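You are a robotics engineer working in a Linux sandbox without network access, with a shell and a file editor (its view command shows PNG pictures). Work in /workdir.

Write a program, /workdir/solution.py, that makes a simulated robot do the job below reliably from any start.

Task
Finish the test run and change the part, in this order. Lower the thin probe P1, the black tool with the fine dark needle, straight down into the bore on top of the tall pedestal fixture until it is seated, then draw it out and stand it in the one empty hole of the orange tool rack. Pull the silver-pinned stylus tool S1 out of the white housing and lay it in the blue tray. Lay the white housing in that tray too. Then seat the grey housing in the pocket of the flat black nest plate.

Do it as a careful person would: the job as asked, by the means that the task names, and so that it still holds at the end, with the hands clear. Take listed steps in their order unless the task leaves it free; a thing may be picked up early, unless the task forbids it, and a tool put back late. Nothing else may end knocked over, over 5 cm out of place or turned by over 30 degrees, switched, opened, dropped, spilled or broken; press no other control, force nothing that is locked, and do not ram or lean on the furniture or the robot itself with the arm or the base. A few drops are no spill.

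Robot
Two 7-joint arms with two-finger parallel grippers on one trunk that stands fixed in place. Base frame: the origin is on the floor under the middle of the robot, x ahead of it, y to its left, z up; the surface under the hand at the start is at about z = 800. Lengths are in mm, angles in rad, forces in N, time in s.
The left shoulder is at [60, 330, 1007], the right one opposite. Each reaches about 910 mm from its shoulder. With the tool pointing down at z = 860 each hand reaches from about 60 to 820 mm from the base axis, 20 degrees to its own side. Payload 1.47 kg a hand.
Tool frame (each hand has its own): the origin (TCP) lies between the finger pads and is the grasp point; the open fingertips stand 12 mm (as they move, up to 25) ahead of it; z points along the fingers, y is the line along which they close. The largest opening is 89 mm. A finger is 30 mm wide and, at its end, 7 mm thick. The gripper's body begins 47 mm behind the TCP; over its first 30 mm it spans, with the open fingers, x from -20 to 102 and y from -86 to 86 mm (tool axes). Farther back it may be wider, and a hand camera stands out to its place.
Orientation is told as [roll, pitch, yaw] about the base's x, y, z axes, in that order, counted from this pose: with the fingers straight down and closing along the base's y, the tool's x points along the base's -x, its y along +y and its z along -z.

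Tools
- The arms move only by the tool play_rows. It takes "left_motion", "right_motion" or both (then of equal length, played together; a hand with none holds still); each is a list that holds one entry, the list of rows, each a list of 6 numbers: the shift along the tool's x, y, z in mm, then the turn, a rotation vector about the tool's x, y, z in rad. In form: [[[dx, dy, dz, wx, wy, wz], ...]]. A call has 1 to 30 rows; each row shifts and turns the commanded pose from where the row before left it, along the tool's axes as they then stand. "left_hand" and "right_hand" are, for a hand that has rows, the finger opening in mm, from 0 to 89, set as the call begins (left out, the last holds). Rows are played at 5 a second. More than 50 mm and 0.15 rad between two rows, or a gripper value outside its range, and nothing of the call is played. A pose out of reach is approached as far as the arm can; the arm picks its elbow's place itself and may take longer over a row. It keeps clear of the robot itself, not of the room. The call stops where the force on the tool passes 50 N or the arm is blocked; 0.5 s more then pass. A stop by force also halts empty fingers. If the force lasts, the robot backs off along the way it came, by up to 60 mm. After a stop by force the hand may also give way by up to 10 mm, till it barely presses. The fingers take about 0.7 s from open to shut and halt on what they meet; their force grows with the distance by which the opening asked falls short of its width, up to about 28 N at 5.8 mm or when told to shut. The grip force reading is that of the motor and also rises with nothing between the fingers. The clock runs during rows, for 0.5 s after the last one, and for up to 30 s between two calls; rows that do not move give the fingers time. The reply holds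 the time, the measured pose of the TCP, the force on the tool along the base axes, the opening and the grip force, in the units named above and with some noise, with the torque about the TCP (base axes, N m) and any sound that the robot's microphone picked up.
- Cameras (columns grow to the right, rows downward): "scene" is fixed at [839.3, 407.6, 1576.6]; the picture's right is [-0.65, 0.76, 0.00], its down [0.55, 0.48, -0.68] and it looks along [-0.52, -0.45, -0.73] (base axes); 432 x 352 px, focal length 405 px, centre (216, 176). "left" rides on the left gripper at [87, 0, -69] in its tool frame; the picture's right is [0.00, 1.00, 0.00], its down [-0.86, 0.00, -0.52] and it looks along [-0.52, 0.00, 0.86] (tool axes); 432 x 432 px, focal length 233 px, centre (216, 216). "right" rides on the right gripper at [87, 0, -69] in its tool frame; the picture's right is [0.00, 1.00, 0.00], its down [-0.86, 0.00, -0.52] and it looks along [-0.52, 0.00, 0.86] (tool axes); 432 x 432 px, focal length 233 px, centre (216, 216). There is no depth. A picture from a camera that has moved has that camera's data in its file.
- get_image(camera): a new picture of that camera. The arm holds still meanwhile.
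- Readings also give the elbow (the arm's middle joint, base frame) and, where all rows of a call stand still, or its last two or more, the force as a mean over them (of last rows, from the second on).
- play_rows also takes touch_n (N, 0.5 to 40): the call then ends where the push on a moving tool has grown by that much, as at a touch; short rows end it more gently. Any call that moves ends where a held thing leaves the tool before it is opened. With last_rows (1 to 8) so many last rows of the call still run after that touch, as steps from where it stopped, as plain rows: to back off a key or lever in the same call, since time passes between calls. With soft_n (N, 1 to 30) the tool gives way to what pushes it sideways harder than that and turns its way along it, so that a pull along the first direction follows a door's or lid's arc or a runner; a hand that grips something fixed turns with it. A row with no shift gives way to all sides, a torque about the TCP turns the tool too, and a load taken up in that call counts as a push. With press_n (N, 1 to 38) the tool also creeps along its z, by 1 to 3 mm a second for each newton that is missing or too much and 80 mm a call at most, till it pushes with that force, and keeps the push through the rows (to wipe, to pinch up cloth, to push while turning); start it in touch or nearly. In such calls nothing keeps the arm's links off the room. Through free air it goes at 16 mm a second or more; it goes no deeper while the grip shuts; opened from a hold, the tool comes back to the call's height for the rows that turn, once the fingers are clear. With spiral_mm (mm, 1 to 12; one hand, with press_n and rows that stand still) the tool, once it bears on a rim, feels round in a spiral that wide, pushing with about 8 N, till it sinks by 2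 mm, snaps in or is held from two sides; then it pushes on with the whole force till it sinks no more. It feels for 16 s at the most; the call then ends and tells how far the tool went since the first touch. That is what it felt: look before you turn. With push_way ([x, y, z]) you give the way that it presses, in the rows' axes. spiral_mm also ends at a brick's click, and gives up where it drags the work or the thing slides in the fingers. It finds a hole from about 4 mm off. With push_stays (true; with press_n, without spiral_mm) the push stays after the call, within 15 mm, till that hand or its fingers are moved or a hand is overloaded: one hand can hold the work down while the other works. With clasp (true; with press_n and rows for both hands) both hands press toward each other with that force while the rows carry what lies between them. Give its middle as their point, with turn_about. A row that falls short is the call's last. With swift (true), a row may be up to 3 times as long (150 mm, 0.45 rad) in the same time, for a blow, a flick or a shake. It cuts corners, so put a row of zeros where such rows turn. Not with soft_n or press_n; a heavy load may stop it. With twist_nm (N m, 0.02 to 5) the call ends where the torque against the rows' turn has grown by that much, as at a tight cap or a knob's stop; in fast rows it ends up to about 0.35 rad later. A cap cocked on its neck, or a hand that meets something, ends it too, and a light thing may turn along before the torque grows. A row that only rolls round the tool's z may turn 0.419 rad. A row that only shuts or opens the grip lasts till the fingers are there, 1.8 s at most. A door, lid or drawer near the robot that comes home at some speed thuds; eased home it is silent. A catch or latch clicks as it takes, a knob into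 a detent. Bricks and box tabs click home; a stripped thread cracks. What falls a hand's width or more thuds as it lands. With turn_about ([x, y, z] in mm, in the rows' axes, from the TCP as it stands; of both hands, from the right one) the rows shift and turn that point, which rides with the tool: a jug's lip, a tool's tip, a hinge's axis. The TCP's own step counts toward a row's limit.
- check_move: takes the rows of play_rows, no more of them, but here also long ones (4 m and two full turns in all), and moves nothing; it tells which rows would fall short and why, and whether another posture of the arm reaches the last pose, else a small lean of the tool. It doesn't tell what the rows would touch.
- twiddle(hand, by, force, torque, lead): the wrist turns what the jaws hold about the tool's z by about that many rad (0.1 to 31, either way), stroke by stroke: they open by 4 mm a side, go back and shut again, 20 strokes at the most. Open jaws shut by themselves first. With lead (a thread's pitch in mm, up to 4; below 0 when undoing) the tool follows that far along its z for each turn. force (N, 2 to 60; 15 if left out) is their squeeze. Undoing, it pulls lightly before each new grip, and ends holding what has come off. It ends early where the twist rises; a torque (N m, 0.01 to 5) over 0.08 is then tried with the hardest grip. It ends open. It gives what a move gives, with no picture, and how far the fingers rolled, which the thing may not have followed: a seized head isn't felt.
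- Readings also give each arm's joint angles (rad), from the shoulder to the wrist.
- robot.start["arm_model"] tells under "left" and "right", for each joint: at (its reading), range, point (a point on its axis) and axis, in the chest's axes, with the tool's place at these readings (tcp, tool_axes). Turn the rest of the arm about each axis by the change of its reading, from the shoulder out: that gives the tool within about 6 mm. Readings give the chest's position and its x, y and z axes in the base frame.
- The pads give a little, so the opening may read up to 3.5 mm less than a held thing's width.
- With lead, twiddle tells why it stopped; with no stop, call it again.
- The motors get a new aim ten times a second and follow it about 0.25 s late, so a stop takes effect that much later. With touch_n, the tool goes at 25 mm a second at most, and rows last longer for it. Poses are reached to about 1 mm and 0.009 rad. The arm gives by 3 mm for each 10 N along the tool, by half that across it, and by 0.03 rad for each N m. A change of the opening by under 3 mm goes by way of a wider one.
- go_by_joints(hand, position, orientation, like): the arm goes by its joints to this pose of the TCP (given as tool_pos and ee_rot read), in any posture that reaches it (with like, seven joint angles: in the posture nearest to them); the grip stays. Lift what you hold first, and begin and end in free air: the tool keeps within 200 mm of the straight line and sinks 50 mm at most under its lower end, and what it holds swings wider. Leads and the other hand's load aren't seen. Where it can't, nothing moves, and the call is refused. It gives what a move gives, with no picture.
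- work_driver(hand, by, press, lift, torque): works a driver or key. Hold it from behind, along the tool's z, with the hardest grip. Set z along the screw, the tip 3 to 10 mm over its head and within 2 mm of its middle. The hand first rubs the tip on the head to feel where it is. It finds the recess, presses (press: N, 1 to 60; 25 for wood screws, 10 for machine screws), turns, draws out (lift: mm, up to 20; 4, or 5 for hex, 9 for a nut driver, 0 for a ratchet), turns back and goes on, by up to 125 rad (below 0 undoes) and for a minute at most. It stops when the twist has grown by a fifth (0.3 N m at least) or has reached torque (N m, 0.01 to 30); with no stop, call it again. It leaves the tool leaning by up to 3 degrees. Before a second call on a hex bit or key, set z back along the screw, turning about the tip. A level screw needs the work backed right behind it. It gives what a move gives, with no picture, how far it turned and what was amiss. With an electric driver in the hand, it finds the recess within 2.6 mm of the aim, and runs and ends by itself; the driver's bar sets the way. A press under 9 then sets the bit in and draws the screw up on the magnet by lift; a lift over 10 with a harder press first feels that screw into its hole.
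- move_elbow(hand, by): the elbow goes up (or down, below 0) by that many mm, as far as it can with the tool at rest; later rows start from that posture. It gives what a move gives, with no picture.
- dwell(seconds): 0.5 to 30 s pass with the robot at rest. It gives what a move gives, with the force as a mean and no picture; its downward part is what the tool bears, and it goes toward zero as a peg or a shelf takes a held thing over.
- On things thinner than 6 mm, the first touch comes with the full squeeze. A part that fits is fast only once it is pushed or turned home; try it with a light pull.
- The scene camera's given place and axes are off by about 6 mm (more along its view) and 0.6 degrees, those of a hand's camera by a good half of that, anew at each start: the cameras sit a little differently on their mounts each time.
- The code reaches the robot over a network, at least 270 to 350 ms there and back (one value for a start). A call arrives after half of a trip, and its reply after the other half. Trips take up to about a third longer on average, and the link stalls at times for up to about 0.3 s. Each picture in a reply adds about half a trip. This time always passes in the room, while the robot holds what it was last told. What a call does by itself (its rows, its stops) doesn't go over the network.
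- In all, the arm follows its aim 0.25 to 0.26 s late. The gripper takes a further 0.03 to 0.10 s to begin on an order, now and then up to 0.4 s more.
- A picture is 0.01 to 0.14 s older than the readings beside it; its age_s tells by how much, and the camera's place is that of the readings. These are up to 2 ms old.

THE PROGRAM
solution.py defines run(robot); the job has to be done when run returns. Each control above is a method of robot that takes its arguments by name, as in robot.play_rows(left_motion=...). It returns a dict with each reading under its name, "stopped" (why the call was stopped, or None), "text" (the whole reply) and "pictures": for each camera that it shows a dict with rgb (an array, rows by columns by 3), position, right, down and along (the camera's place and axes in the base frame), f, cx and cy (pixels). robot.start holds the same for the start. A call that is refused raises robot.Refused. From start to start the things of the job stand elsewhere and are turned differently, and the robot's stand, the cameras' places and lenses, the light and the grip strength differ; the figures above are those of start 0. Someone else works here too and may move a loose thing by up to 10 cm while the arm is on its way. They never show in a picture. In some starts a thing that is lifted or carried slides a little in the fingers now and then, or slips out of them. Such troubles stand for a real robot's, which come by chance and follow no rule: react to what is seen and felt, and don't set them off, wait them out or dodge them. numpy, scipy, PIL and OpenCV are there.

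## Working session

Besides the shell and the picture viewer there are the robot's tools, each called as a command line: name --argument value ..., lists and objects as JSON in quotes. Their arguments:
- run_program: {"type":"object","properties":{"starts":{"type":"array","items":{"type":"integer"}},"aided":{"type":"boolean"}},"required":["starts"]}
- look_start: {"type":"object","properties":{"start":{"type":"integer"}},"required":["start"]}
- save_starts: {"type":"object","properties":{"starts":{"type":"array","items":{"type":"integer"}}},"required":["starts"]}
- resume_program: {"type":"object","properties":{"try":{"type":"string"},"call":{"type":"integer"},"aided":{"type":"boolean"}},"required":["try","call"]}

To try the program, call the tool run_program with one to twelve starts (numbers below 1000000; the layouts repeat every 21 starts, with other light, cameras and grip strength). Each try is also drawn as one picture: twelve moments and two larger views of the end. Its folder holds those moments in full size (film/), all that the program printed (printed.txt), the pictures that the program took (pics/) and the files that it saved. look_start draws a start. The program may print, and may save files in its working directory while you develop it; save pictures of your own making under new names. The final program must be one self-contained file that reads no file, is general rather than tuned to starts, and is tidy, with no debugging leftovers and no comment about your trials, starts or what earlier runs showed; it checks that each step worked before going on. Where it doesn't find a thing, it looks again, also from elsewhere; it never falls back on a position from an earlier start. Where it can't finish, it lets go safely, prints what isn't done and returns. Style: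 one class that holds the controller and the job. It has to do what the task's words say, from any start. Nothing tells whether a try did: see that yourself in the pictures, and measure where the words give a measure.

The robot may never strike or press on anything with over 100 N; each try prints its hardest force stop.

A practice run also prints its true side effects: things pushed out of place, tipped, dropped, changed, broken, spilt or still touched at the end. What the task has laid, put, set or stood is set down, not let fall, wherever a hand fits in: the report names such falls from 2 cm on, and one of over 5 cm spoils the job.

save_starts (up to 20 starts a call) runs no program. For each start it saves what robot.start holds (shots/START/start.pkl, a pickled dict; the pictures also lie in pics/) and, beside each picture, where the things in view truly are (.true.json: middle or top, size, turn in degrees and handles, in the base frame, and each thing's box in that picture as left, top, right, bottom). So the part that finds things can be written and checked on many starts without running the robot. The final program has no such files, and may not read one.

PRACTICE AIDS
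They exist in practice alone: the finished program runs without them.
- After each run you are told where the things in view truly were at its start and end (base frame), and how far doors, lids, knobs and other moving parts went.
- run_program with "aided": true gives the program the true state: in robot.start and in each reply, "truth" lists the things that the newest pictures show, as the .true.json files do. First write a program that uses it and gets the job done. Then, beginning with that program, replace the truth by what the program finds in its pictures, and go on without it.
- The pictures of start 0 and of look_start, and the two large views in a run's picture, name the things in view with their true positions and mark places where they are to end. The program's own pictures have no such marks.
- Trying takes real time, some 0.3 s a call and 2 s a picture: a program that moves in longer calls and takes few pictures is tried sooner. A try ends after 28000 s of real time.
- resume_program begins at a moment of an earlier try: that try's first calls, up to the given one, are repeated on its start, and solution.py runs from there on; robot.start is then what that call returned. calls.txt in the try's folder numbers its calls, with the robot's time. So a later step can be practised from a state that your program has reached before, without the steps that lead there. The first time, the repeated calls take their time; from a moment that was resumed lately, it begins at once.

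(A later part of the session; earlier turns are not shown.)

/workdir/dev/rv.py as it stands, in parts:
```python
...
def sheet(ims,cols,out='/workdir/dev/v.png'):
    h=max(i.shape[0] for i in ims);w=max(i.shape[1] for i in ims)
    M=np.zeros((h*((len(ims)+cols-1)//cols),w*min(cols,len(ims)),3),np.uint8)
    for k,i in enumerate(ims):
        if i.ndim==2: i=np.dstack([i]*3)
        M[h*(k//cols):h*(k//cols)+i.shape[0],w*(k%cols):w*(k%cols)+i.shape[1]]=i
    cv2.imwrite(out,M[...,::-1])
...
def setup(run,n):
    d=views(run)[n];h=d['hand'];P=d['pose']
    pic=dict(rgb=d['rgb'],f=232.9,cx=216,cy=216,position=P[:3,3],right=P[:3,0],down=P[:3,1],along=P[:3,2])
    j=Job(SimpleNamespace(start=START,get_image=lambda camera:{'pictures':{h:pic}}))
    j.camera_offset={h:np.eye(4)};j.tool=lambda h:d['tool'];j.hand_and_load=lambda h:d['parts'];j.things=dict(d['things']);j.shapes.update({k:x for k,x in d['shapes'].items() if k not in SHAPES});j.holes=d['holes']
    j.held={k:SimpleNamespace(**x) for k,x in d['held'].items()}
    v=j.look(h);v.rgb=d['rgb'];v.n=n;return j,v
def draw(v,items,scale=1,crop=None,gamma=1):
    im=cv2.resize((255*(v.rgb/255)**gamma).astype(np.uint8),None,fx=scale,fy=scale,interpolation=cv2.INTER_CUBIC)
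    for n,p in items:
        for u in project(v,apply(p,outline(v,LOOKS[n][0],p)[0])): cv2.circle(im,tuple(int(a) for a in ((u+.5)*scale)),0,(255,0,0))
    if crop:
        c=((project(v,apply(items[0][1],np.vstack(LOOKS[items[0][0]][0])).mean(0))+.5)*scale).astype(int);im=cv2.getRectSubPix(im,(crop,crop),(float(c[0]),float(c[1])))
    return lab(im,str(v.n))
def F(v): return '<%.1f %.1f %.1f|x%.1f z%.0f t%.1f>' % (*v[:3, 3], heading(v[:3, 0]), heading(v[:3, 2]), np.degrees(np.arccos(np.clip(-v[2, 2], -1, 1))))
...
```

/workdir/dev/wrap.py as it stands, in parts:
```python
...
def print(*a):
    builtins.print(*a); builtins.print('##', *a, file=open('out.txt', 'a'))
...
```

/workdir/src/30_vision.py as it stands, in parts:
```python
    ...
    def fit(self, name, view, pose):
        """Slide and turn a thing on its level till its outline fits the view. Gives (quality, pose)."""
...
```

run_program --starts '[3]' --aided true

```text
start 3: the program ran to its end; ended at 165 s after 118 calls; force stops 0; side effects: none; picture: runs/018_start3/film.png
truly, at the start (base frame, mm): thin probe tool middle [647.0, 17.0, 810.0], turned -164.0 degrees; pedestal fixture bore top [697.0, 91.0, 850.0], turned -90.0 degrees; left tool rack hole top [450.0, 254.0, 804.0], turned -90.0 degrees; stylus tool middle [739.0, -94.0, 843.0], turned -84.0 degrees; blue parts tray top [450.0, -180.0, 803.0], turned -90.0 degrees; reader housing middle [734.0, -78.0, 814.0], turned -90.0 degrees; reader housing middle [352.0, -53.0, 807.0], turned -114.0 degrees; nest plate pocket top [734.0, -78.0, 807.0], turned -90.0 degrees; stylus tool middle [450.0, 146.0, 838.0], turned -90.0 degrees; thick probe tool middle [450.0, 199.0, 837.0], turned -90.0 degrees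; parts tray middle [450.0, -180.0, 807.0], turned -90.0 degrees; tool rack middle [450.0, 200.0, 820.0], turned -90.0 degrees
truly, at the end (base frame, mm): thin probe tool middle [647.0, 17.0, 810.0], turned -164.0 degrees; pedestal fixture bore top [697.0, 91.0, 850.0], turned -90.0 degrees; left tool rack hole top [450.0, 254.0, 804.0], turned -90.0 degrees; stylus tool middle [739.0, -94.0, 843.0], turned -84.0 degrees; blue parts tray top [450.0, -180.0, 803.0], turned -90.0 degrees; reader housing middle [734.0, -78.0, 814.0], turned -90.0 degrees; reader housing middle [352.0, -53.0, 807.0], turned -114.0 degrees; nest plate pocket top [734.0, -78.0, 807.0], turned -90.0 degrees; stylus tool middle [450.0, 146.0, 838.0], turned -90.0 degrees; thick probe tool middle [450.0, 199.0, 837.0], turned -90.0 degrees; tool rack middle [450.0, 200.0, 820.0], turned -90.0 degrees; pedestal fixture middle [697.0, 91.0, 841.0], turned -90.0 degrees; parts tray middle [450.0, -180.0, 807.0], turned -90.0 degrees; memory card middle [318.0, -590.0, 820.0], turned -90.0 degrees; memory card middle [290.0, -590.0, 820.0], turned -90.0 degrees; memory card middle [262.0, -590.0, 820.0], turned -90.0 degrees
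```

```bash
cd /workdir; cat runs/018_start3/out.txt
```

```text
right start [ 1.9  0.7  0.1 -0.   0.1  0.4]
(0, 0.5, 0) [1.9 0.8 0.2] [0.2 1.3 0.2] [-0.3  2.3 -0.1] [-0.3  2.2  0.2] [0.8 2.6 0.1] [ 0.2  3.7 -0.5]
(0, -0.5, 0) [ 0.3  3.6 -0.3] [-0.8  3.4 -0.6] [ 0.   2.4 -0.2] [ 0.3  1.6 -0.4] [ 0.3  1.7 -0.5] [-0.3  0.  -0.5]
(0.5, 0, 0) [ 0.9  0.8 -0.2] [ 0.8  0.7 -0.5] [ 1.2 -0.2 -0.2] [ 1.8 -0.1 -0.4] [ 3.  -0.6 -0.6] [ 2.9 -0.5 -0.8]
(-0.5, 0, 0) [ 3.4  0.9 -1.2] [ 2.8  0.2 -0.4] [ 1.2  0.8 -0.5] [ 1.1  0.8 -0.7] [1.2 0.9 0.5] [ 1.   0.7 -0.6]
0 36 37.5 [ 0.4 -0.3 -0.3  0.   0.1 -0.1]
0 32 38.7 [-0.4 -0.7  0.7  0.   0.1 -0.1]
0 28 39.9 [-1.2  0.3  0.1  0.   0.1 -0.1]
0 24 41.1 [-1.2 -1.2 -0.1  0.   0.1 -0.1]
0 20 42.4 [-2.  -0.4  0.6  0.   0.1 -0.1]
0 16 43.6 [-1.   0.   0.5  0.   0.1 -0.1]
0 12 44.8 [-1.9 -0.8 -0.1  0.   0.1 -0.1]
0 8 46.0 [-1.7 -0.7  0.7  0.   0.1 -0.1]
0 4 47.3 [-1.2 -0.3  0.6  0.   0.1 -0.1]
1 36 49.7 [ 0.6 -1.3  0.7  0.2 -0.2 -0.2]
1 32 50.9 [-0.1  0.8  0.1  0.2 -0.2 -0.2]
1 28 52.1 [ 0.3 -0.4  0.   0.2 -0.1 -0.2]
1 24 53.4 [-0.5 -0.8  0.4  0.2 -0.2 -0.2]
1 20 54.6 [-0.2  0.7 -0.3  0.2 -0.1 -0.1]
1 16 55.8 [ 0.2  1.   0.2  0.2 -0.1 -0.2]
1 12 57.0 [-0.9 -0.7  0.4  0.2 -0.1 -0.2]
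1 8 58.2 [ 0.9 -0.6  0.1  0.2 -0.1 -0.2]
1 4 59.5 [-0.2  1.5 -0.3  0.2 -0.2 -0.1]
up [-0.1  0.2 -1.4 -0.   0.2  0.4]
down [-1.2 -0.8  1.2 -0.3 -0.5 -0.1]
still [-1.2 -0.7  1.2 -0.3 -0.5 -0.1]
still [-1.2 -0.7  1.2 -0.3 -0.5 -0.1]
still [-1.2 -0.7  1.2 -0.3 -0.5 -0.1]
still [-1.2 -0.7  1.2 -0.3 -0.5 -0.1]
down+still 3 [ 0.5 -2.1 -1.5  0.4  0.3  0.3]
down+still 8 [-0.9  0.3  0.2  0.   0.1 -0.2]
left start [ 0.4 -0.2 -0.2 -0.   0.1 -0.3]
(0, 0.5, 0) [ 0.4 -0.1 -0.2] [ 0.2 -0.2 -1.2] [ 0.7  1.4 -1.3] [ 0.2  2.1 -0.1] [ 0.1  2.1 -0.3] [ 0.1  2.1 -0.3]
(0, -0.5, 0) [ 0.1  2.1 -0.3] [0.5 1.3 1.2] [-0.2 -0.3  0. ] [-0.1 -0.1  0.1] [-0.1 -0.1  0.1] [ 0.  -0.1  1.2]
(0.5, 0, 0) [-0.5 -1.8  0.1] [ 0.5 -0.9  0.2] [ 1.5 -0.6  1.1] [ 2.6 -0.8  0.8] [ 3.4 -0.4  0.8] [ 3.2 -0.5 -0.4]
(-0.5, 0, 0) [ 2.9 -0.5 -0.3] [ 2.6 -0.9 -0.2] [ 2.6 -0.9 -0.2] [ 1.  -0.6  0.9] [-0.4 -0.1 -0.4] [-0.3 -0.1 -0.4]
0 36 120.3 [ 0.1 -0.4 -0.3  0.2 -0.3  0.2]
0 32 121.5 [ 0.5 -0.5  0.1  0.2 -0.3  0.2]
0 28 122.8 [ 0.3  0.1 -0.2  0.2 -0.3  0.2]
0 24 124.0 [ 0.   0.1 -0.2  0.2 -0.3  0.2]
0 20 125.2 [ 0.7 -0.8 -0.5  0.1 -0.4  0.2]
0 16 126.4 [ 0.8 -0.5  0.2  0.1 -0.4  0.2]
0 12 127.7 [ 0.7 -0.5 -0.4  0.2 -0.3  0.2]
0 8 128.9 [ 0.7 -0.8 -1.2  0.2 -0.3  0.2]
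0 4 130.1 [ 0.7  0.  -0.2  0.2 -0.3  0.2]
1 36 132.6 [-0.9 -1.2  1.  -0.1  0.  -0.4]
1 32 133.8 [-0.9  0.   0.4 -0.1  0.  -0.3]
1 28 135.0 [-0.6 -0.4 -1.6 -0.1  0.  -0.4]
1 24 136.2 [ 1.2  0.3  0.5 -0.1  0.  -0.3]
1 20 137.4 [-1.5 -0.2 -1.3 -0.1  0.  -0.3]
1 16 138.6 [ 1.6  0.7  0.5 -0.1  0.  -0.3]
1 12 139.9 [-1.   0.   0.8 -0.1  0.  -0.3]
1 8 141.1 [-0.5 -0.2 -0.2 -0.1  0.1 -0.3]
1 4 142.3 [ 1.  -0.8 -0.8 -0.1  0.  -0.3]
up [-0.1  0.6 -1.2 -0.1  0.1  0.2]
down [-0.2  0.9  3.1 -0.1  0.1  0.2]
still [-0.2  0.8  3.1 -0.1  0.1  0.2]
still [-0.2  0.8  3.1 -0.1  0.1  0.2]
still [-0.2  0.8  3.1 -0.1  0.1  0.2]
still [-0.2  0.8  3.1 -0.1  0.1  0.2]
down+still 3 [ 1.9 -2.9 -0.4  0.3  0.   0.2]
down+still 8 [-1.   1.4 -2.4 -0.1 -0.1 -0.4]
```

```bash
cd /workdir; cat > dev/t7.py <<'E'
from rv import *
ims=[]
for n,name in ((32,'white housing'),(36,'nest'),(37,'grey housing'),(38,'grey housing'),(39,'nest'),(40,'grey housing')):
    j,v=setup('017_start3',n);q,p=j.fit(name,v,j.things[name]);print(n,q,F(p),F(v.pose))
    ims.append(draw(v,[(name,p)],5,560,.7))
sheet(ims,3)
E
python dev/t7.py
```

```text
32 0.9882687926292419 <734.7 -77.4 807.0|x-90.1 z0 t180.0> <779.8 -79.0 995.7|x-89.6 z-180 t23.4>
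36 0.9901010990142822 <734.2 -77.0 800.0|x-90.3 z0 t180.0> <778.1 -76.3 1006.0|x-89.5 z-179 t23.5>
37 0.9881072044372559 <736.1 -77.2 807.0|x-89.8 z1 t180.0> <704.7 -87.7 1023.1|x-69.4 z-161 t4.4>
38 0.9972259402275085 <736.4 -77.1 807.0|x-90.0 z1 t180.0> <776.3 -76.8 995.9|x-89.3 z-179 t23.2>
39 0.9883014559745789 <734.0 -77.0 800.0|x-90.4 z0 t180.0> <774.1 -75.7 1006.3|x-89.9 z180 t23.2>
40 1.0 <734.6 -77.1 807.0|x-90.4 z-180 t180.0> <703.8 -88.8 1022.8|x-69.1 z-161 t4.4>
```

View /workdir/dev/v.png

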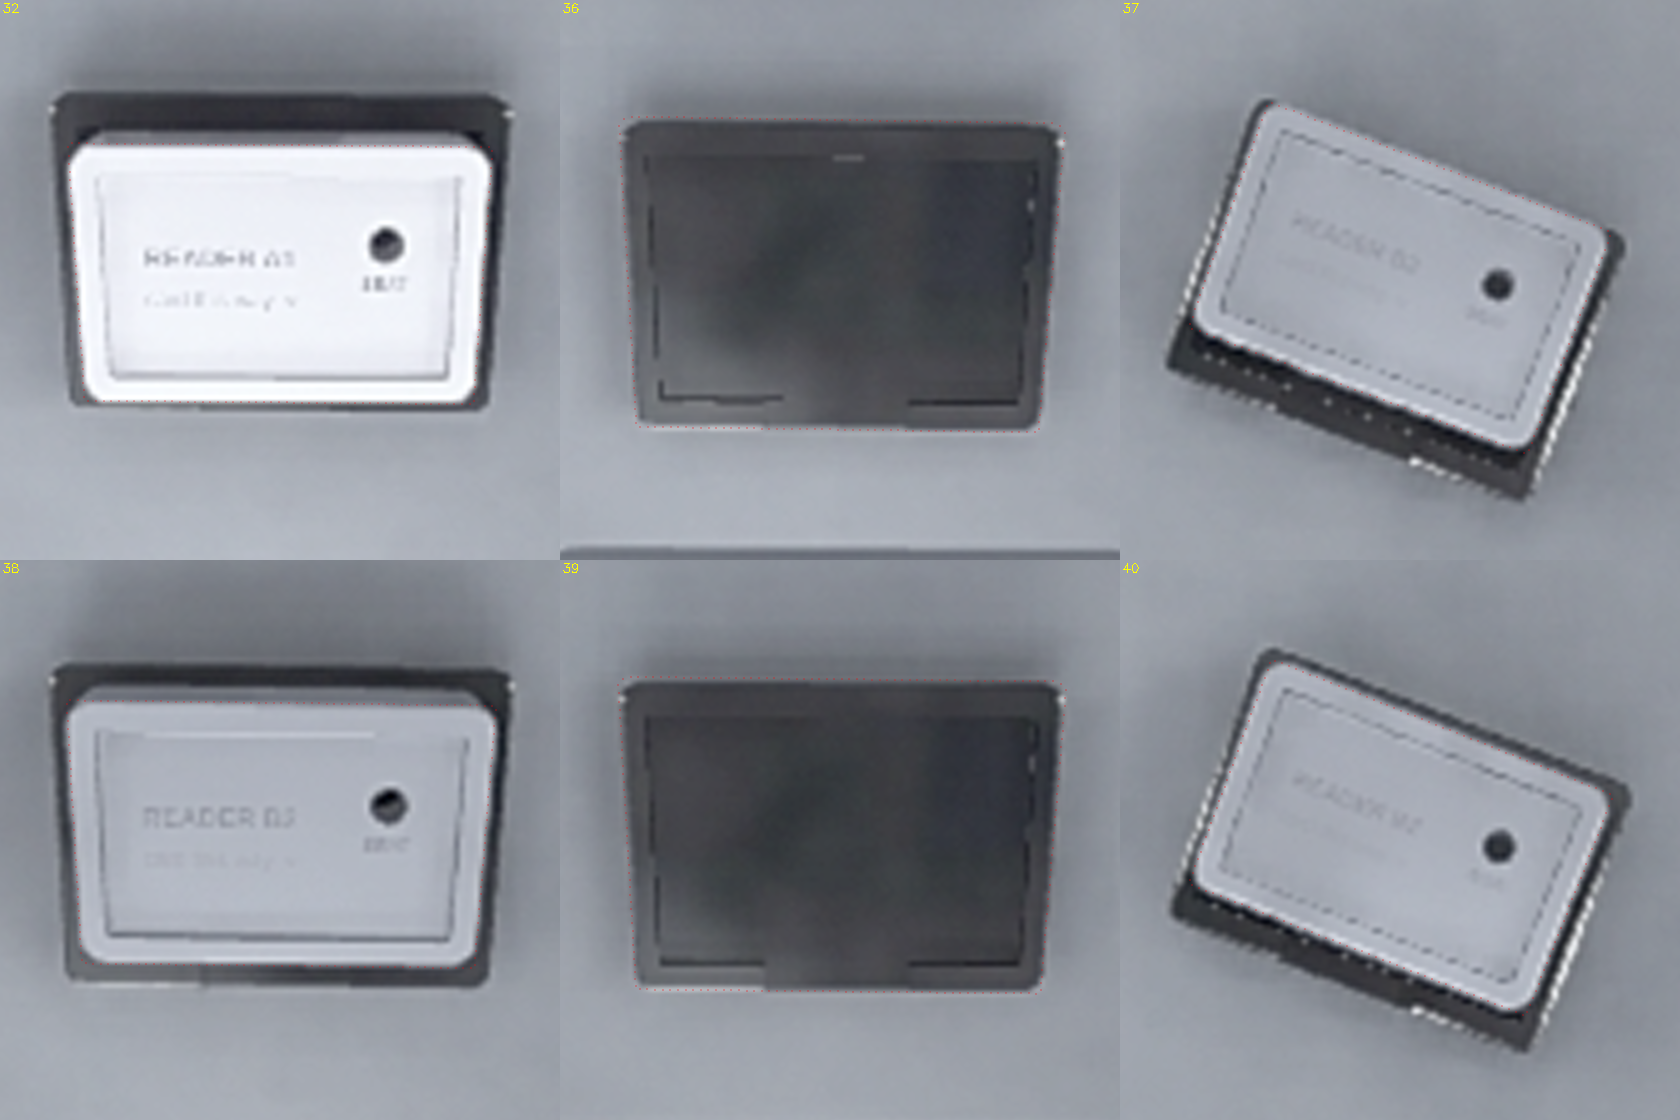

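```bash
cd /workdir && ls src dev && wc -l src/* && cat build.sh && cat src/00_head.py src/10_motion.py
```

```text
dev:
a.png
a1.py
a2.py
b.png
base.py
calib.py
data.pkl
kin.py
m_left0.png
m_left1.png
m_right0.png
m_right1.png
m_scene0.png
m_scene1.png
mont.py
off.py
rv.py
show.py
sum.py
t1.py
t2.py
t3.py
t4.py
t5.py
t6.py
t7.py
truth.py
v.png
v2.png
vis.py
wrap.py

src:
00_head.py
10_motion.py
30_vision.py
40_find.py
50_handle.py
60_job.py
  229 src/00_head.py
  177 src/10_motion.py
  127 src/30_vision.py
  130 src/40_find.py
  167 src/50_handle.py
  196 src/60_job.py
 1026 total
#!/bin/sh
cd /workdir; cat src/*.py > solution.py
[ "$1" = final ] || cat dev/wrap.py >> solution.py
python -m pyflakes solution.py 2>/dev/null; python -c "import solution" && wc -l solution.py
"""Finish the test run with probe P1, clear the nest plate and seat the grey housing.

Poses are 4x4 matrices in the base frame; lengths are in mm and angles in degrees.
The frame of the probe and of the stylus lies between the two side cones, with z along the pin
and y along the cones. Every other thing's frame lies in the middle of its underside, with x
along it and z up. A grasp is the pose of a thing in the frame of the hand that holds it.
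"""
from collections import namedtuple
from contextlib import suppress
from itertools import product
from types import SimpleNamespace

import cv2
import numpy as np
from numpy.linalg import inv, norm
from scipy import ndimage
from scipy.optimize import least_squares, minimize
from scipy.spatial.transform import Rotation


def shift(x=0.0, y=0.0, z=0.0):
    pose = np.eye(4)
    pose[:3, 3] = x, y, z
    return pose


def spin(rotation_vector):
    pose = np.eye(4)
    pose[:3, :3] = cv2.Rodrigues(np.array(rotation_vector, float))[0]
    return pose


def turn(axis, degrees):
    return spin(np.eye(3)["xyz".index(axis)] * np.radians(degrees))


def about(point, rotation):
    return shift(*point) @ rotation @ shift(*np.negative(point))


def nudge(values):
    """The pose for three shifts followed by three small turns."""
    return shift(*values[:3]) @ spin(np.radians(values[3:6]))


def twist(pose):
    return Rotation.from_matrix(pose[:3, :3]).as_rotvec()


def apply(pose, points):
    return np.asarray(points, float) @ pose[:3, :3].T + pose[:3, 3]


def heading(vector):
    return np.degrees(np.arctan2(vector[1], vector[0]))


def apart(a, b):
    return norm(a[:3, 3] - b[:3, 3])


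def askew(a, b):
    return np.degrees(norm(twist(inv(a) @ b)))


def between(a, b, step=45.0, long_way=False):
    """Hand poses from a to b: the lean changes directly, the heading the short or the long way round."""
    def split(pose):
        axis = np.cross([0, 0, -1], pose[:3, 2])
        lean = axis * np.arctan2(norm(axis), -pose[2, 2]) / max(norm(axis), 1e-9)
        return np.r_[pose[:3, 3], lean, heading(apply(spin(-lean), -pose[:3, 0]))]

    start = split(a)
    change = split(b) - start
    change[6] = (change[6] + 180) % 360 - 180
    if long_way:
        change[6] -= np.copysign(360, change[6])
    count = int(max(norm(change[:3]) / step, (np.degrees(norm(change[3:6])) + abs(change[6])) / 8)) + 1
    return [shift(*v[:3]) @ spin(v[3:6]) @ turn("z", v[6]) @ turn("y", 180)
            for v in np.linspace(start, start + change, count + 1)[1:]]


def best(matches):
    return max(matches, key=lambda match: match[0], default=(0.0, None))


def climb(score, steps):
    """The values near zero with the highest score, sought with these first steps."""
    simplex = np.vstack([np.zeros(len(steps)), np.diag(steps)])
    options = {"initial_simplex": simplex, "xatol": 0.03, "fatol": 0.01}
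    return minimize(lambda values: -score(values), simplex[0], method="Nelder-Mead", options=options).x


def box(*spans):
    """The corners of a box; a single number spans both ways from zero."""
    return np.array(list(product(*[(-s, s) if np.isscalar(s) else s for s in spans])), float)


def fill(parts, spacing=8.0):
    """A cloud of points that fills these boxes."""
    grids = [np.meshgrid(*[np.linspace(low, high, int((high - low) / spacing) + 2)
                           for low, high in zip(part.min(0), part.max(0))]) for part in parts]
    return np.vstack([np.reshape(grid, (3, -1)).T for grid in grids])


def lowest(parts, pose):
    return apply(pose, np.vstack(parts))[:, 2].min()


def tool_head(length, half_block, cone_span, half_shoulder):
    """The convex parts of a tool's black head: block, cones, shoulder and neck."""
    return [np.vstack([box(10, half_block - 3, length), box(7, half_block, length)]),
            np.vstack([box(2.5, half_block, 2.5), box(0.3, cone_span / 2, 0.3)]),
            box(9, half_shoulder, (3, 7.5)),
            box(NECK / 2, NECK / 2, (7.5, 20))]


def fingertip(opening):
    """How far the fingertips stand ahead of the TCP."""
    return np.sqrt(55 ** 2 - (opening / 2 - 9) ** 2) - 30


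def hand_parts(opening):
    """The boxes that make up a hand: palm, body, camera and the two fingers with their links."""
    parts = [box(28, 52, (-75, -47)), box((-56, 38), 52, (-150, -75)), box((70, 112), 14, (-100, -62))]
    for side, (wide, thick, back, front) in product(
            (-1, 1), ((15, 7, 11, 0), (15, 14, 42, 11), (12, 30, 56, 42), (12, 48, 85, 56))):
        across = side * (opening / 2 + np.array([0, thick]))
        parts.append(box(wide, across, fingertip(opening) - np.array([back, front])))
    return parts


def camera_pose(picture):
    pose = shift(*picture["position"])
    pose[:3, :3] = np.transpose([picture["right"], picture["down"], picture["along"]])
    return pose


def project(view, points):
    seen = (np.asarray(points) - view.pose[:3, 3]) @ view.pose[:3, :3]
    return view.focal * seen[..., :2] / np.maximum(seen[..., 2:], 1) + view.centre


def sample(image, pixels):
    return ndimage.map_coordinates(image, [pixels[..., 1], pixels[..., 0]], order=1)


def silhouette(view, parts, pose):
    """The pixels covered by those convex parts that lie wholly before the camera."""
    mask = np.zeros(view.size, np.uint8)
    for part in parts:
        if apply(inv(view.pose) @ pose, part)[:, 2].min() > 10:
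            pixels = np.round(project(view, apply(pose, part))).astype(np.int32)
            cv2.fillConvexPoly(mask, cv2.convexHull(pixels), 1)
    return mask


def outline(view, parts, pose):
    """Points of a thing along its outline in a view, and the outline's outward normals there."""
    points, normals = [], []
    for part in parts:
        pixels = project(view, apply(pose, part))
        hull = cv2.convexHull(pixels.astype(np.float32), returnPoints=False).ravel()
        for a, b in zip(hull, np.roll(hull, -1)):
            edge = pixels[b] - pixels[a]
            count = min(int(norm(edge) / 1.5), 60)
            points.append(part[a] + np.outer((np.arange(count) + 0.5) / max(count, 1), part[b] - part[a]))
            normals.append(np.tile([edge[1], -edge[0]], (count, 1)) / max(norm(edge), 1))
    points, normals = np.vstack(points), np.vstack(normals)
    outer = sample(silhouette(view, parts, pose), project(view, apply(pose, points)) + 1.7 * normals) == 0
    return points[outer], normals[outer]


def blur(image, width):
    return cv2.GaussianBlur(image.astype(np.float32), (0, 0), width)


HANDS = ("right", "left")
OTHER = {"right": "left", "left": "right"}
SIDE = {"right": -1, "left": 1}
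MOUNT = shift(86.7, 0, -69.1) @ turn("y", -31.1) @ turn("z", 90)
STILL = [0.0] * 6
WIDE_OPEN = 88
ATTEMPTS = 10

TABLE = 800.0
FREE_AIR = 900.0
NECK, HEAD = 12.7, 20.0
PIN_TIP = {"probe": 55.0, "stylus": 57.5}
CONE_SPAN = {"probe": 41.2, "stylus": 39.2}
BORE = np.array([0.0, 0.0, 82.0])
RACK_TOP, RACK_HOLES = 40.0, (-54.0, 0.0, 54.0)
TRAY_FLOOR, POCKET_FLOOR, NEST_TOP, HOUSING_TOP = 3.5, 7.0, 9.0, 14.5
HOUSING_HOLE = np.array([16.0, 5.0, HOUSING_TOP - 1])
HOUSINGS = ("white housing", "grey housing")

# How far over the mouth of each hole a tool's cones are when it stands in that hole.
SEATS = {"probe": {"pedestal": 22.0, "rack": 20.0}, "stylus": {"white housing": 46.0}}

SHAPES = {
    "probe": tool_head((-9, 3), 14.5, CONE_SPAN["probe"], 14) + [box(1, 1, (20, PIN_TIP["probe"]))],
    "stylus": tool_head((-10.7, 4.3), 13.4, CONE_SPAN["stylus"], 8.7) + [box(2, 2, (20, PIN_TIP["stylus"]))],
    "pedestal": [box(30, 29, (0, 5)), box(14, 14, (5, 44)), box(9, 9, (44, BORE[2]))],
    "rack": [box(83.5, 29.5, (0, 4)), box(80, 12.5, (4, RACK_TOP))],
    "tray": [box(85, 35, (0, TRAY_FLOOR)), box((-85, -81), 35, (0, 14)), box((81, 85), 35, (0, 14)),
             box(85, (-35, -31), (0, 14)), box(85, (31, 35), (0, 14))],
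    "nest": [box(36, 26, (0, NEST_TOP))],
    "white housing": [box(31, 20, (0, HOUSING_TOP))],
    "grey housing": [box(31, 20, (0, HOUSING_TOP))],
}

# How a thing shows in a picture: the parts that stand out and the tone in which they do, the step
# of that tone at their outline, its least value inside, and the quality that counts as a match.
Look = namedtuple("Look", "parts tone step inside match")
LOOKS = {
    "probe": Look(SHAPES["probe"], "dark", 0.2, 0.35, 0.68),
    "stylus": Look(SHAPES["stylus"][:-1], "dark", 0.17, 0.35, 0.6),
    "pedestal": Look(SHAPES["pedestal"][:-1], "dark", 0.2, 0.2, 0.55),
    "nest": Look(SHAPES["nest"], "dark", 0.2, -np.inf, 0.7),
    "rack": Look(SHAPES["rack"], "orange", 0.2, 0.25, 0.6),
    "tray": Look([box(84, 34, (0, 14))], "blue", 0.08, 0.08, 0.75),
    "white housing": Look([box(31, 20, (HOUSING_TOP,))], "light", 0.12, 1.2, 0.75),
    "grey housing": Look([box(31, 20, (HOUSING_TOP,))], "light", 0.06, 0.8, 0.78),
}

# A way to take a thing: the hand, the grasp, the opening before and the opening asked for
# when gripping, and the width of the thing between the fingers.
Grip = namedtuple("Grip", "hand grasp opening squeeze width")
HEAD_GRIP = Grip("left", shift(z=17) @ turn("y", 12) @ turn("z", 90), 42, 0, HEAD)


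class Job:
    """The controller of the two arms, and the job. A part of the job that fails raises RuntimeError."""

    def __init__(self, robot):
        self.robot = robot
        self.state = dict(robot.start)
        self.arms = robot.start["arm_model"]
        self.chest = shift(*robot.start["chest position"])
        self.shoulder = {hand: apply(self.chest, self.arms[hand]["point"][0]) for hand in HANDS}
        self.mount_error = {hand: np.eye(4) for hand in HANDS}
        self.camera_offset = {
            hand: shift(*(self.tool(hand) - camera_pose(robot.start["pictures"][hand]) @ inv(MOUNT))[:3, 3])
            for hand in HANDS}
        self.shapes = dict(SHAPES)
        self.holes = {"pedestal": BORE, "white housing": HOUSING_HOLE}
        self.things = {}
        self.held = {}
        self.lost = {}
        self.parked = set()
        self.failed_grips = []
        self.clicked = False

    # ---- The arms' geometry

    def tool(self, hand):
        rotation = Rotation.from_euler("xyz", self.state[hand + "_ee_rot"]).as_rotvec()
        return shift(*self.state[hand + "_tool_pos"]) @ spin(rotation) @ turn("y", 180)

    def hand_and_load(self, hand):
        parts, load = hand_parts(self.state[hand + "_width"]), self.held.get(hand)
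        return parts + [apply(load.grasp, part) for part in SHAPES[load.name]] if load else parts

    def stretch(self, hand, pose):
        """The distance from the shoulder to the wrist with the hand in this pose."""
        arm = apply(pose, (0, 0, -247)) - self.shoulder[hand]
        return np.hypot(norm(np.cross(arm, pose[:3, 2])) - 76, arm @ pose[:3, 2])

    def forward(self, hand, angles):
        arm, pose = self.arms[hand], self.chest
        for point, axis, angle in zip(arm["point"], arm["axis"], angles - arm["at"]):
            pose = pose @ about(point, spin(np.multiply(axis, angle)))
        tcp = shift(*arm["tcp"])
        tcp[:3, :3] = np.transpose(arm["tool_axes"])
        return pose @ tcp

    def posture(self, hand, pose):
        """Joint angles, with the elbow up, that reach a pose with some room to spare; else None."""
        if not 185 < self.stretch(hand, pose) < 636:
            return None

        def misfit(angles):
            error = inv(self.forward(hand, angles)) @ pose
            return np.r_[error[:3, 3], 300 * twist(error), 3 * (angles - seed)[[2, 4]]]

        azimuth = np.radians(heading(apply(pose, (0, 0, -247)) - self.shoulder[hand]))
        seed = np.array([-SIDE[hand] * np.clip(azimuth, -2, 2), 0.2, 0.2, 1.7, 0, 1.2, 0])
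        seed[6] = -SIDE[hand] * np.radians(heading((inv(self.forward(hand, seed)) @ pose)[:3, 0]))
        low, high = np.transpose(self.arms[hand]["range"]) + [[0.12], [-0.12]]
        bounds = np.append(low[:6], -7), np.append(high[:6], 7)
        found = least_squares(misfit, seed, bounds=bounds, max_nfev=40, ftol=0.01)
        angles = np.append(found.x[:6], (found.x[6] + np.pi) % (2 * np.pi) - np.pi)
        return angles if norm(found.fun[:6]) < 2 and low[6] < angles[6] < high[6] else None

    def raised(self, hand, pose, level=FREE_AIR):
        """The pose lifted till hand and load are over a level, and drawn in as far as the reach asks."""
        pose = shift(z=max(0, level - lowest(self.hand_and_load(hand), pose))) @ pose
        inward = (self.shoulder[hand] - pose[:3, 3])[:2] / 200
        for _ in range(50):
            if self.stretch(hand, pose) > 634:
                pose = shift(*inward) @ pose
        return pose

    def clearance(self, parts, pose, ignored=()):
        """The least distance from these parts to the known things."""
        cloud, least = apply(pose, fill(parts)), np.inf
        for name in set(self.things) - set(ignored):
            local = apply(inv(self.things[name]), cloud)
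            for part in self.shapes[name]:
                least = min(least, norm(local - local.clip(part.min(0), part.max(0)), axis=1).min())
        return least

    def aim(self, hand, target, distance, lean, swing=0, roll=0, up=12, side=0):
        """The hand's pose for a look at a point. The line of sight leans from the vertical and swings
        from the arm's direction, the hand rolls about it, and the point shows up and aside in the picture."""
        azimuth = heading(target - self.shoulder[hand]) + swing
        return (shift(*target) @ turn("z", azimuth) @ turn("y", 180 - lean) @ turn("z", swing + roll - 90)
                @ shift(z=-distance) @ turn("x", -up) @ turn("y", side) @ inv(MOUNT))

    # ---- Moving

    def read(self, reply):
        """Take in a reply's readings, and notice when a held thing has gone."""
        self.state.update(reply)
        self.clicked |= "click" in reply["text"]
        for hand, load in list(self.held.items()):
            if self.state[hand + "_width"] < load.squeeze + 0.7:
                self.lost[load.name] = self.tool(hand) @ self.held.pop(hand).grasp
                raise RuntimeError(f"the {load.name} slipped out of the fingers")

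    def rows(self, hand, poses):
        steps = [inv(a) @ b for a, b in zip([self.tool(hand)] + poses, poses)]
        return [np.r_[step[:3, 3], twist(step)].tolist() for step in steps]

    def play(self, hand, rows, **options):
        """Play rows; False if a touch that was asked for ended them."""
        for first in range(0, len(rows), 30):
            self.read(self.robot.play_rows(**{hand + "_motion": [rows[first:first + 30]]}, **options))
            if self.state["stopped"] and "touch_n" in options:
                return False
            if self.state["stopped"]:
                raise RuntimeError(self.state["stopped"])
        return True

    def line(self, hand, goal, step=30.0, **options):
        return self.play(hand, self.rows(hand, between(self.tool(hand), goal, step)), **options)

    def settle(self, hand, goal, tolerance=0.5):
        """Work off what is left between the hand and a goal nearby; False if it touches something."""
        for _ in range(6):
            if apart(self.tool(hand), goal) < tolerance and askew(self.tool(hand), goal) < 0.6:
                break
            if not self.line(hand, goal, 2, touch_n=4):
                return False
        return True

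    def fingers(self, hand, opening):
        self.read(self.robot.play_rows(**{hand + "_motion": [[STILL]], hand + "_hand": float(opening)}))

    def glide(self, hand, goal):
        """Go straight to a place over the goal, if the arm can."""
        for long_way in (False, True):
            poses = between(self.tool(hand), self.raised(hand, goal), 35, long_way)
            sketch = self.rows(hand, poses[::-(len(poses) // 30 + 1)][::-1])
            if self.robot.check_move(**{hand + "_motion": [sketch]})["text"].startswith("every"):
                return self.play(hand, self.rows(hand, poses))
        return False

    def swing(self, hand, goal):
        """Go by the joints to a place over the goal, if the arm can; such a move may sag on its way."""
        goal = self.raised(hand, goal, FREE_AIR + 45)
        angles = self.posture(hand, goal)
        if angles is None:
            return False
        self.rise(hand, FREE_AIR + 45)
        orientation = Rotation.from_rotvec(twist(goal @ turn("y", 180))).as_euler("xyz")
        try:
            self.read(self.robot.go_by_joints(hand=hand, position=goal[:3, 3].tolist(),
                                              orientation=orientation.tolist(), like=angles.tolist()))
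        except self.robot.Refused:
            return False
        return apart(self.tool(hand), goal) < 15

    def rise(self, hand, level=FREE_AIR):
        goal = self.raised(hand, self.tool(hand), level)
        if apart(self.tool(hand), goal) > 4:
            self.line(hand, goal, 20)

    def travel(self, hand, goal, opening=None, company=False):
        """Go to a pose by way of free air. The other hand is parked first, unless it keeps company."""
        if not company:
            self.park(OTHER[hand])
        self.parked.discard(hand)
        self.rise(hand)
        if opening is not None and hand not in self.held and abs(self.state[hand + "_width"] - opening) > 2:
            self.fingers(hand, opening)
        near = apart(self.tool(hand), goal) < 80 and askew(self.tool(hand), goal) < 25
        ways = (self.glide, self.swing) if near or hand in self.held else (self.swing, self.glide)
        if not any(way(hand, goal) for way in ways):
            raise RuntimeError(f"the {hand} arm finds no way")
        self.play(hand, self.rows(hand, between(self.tool(hand), goal, 20)) + [STILL])

    def park(self, hand):
        if hand not in self.parked:
            self.travel(hand, shift(340, SIDE[hand] * 430, 1080) @ turn("x", 180), company=True)
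            self.parked.add(hand)
```

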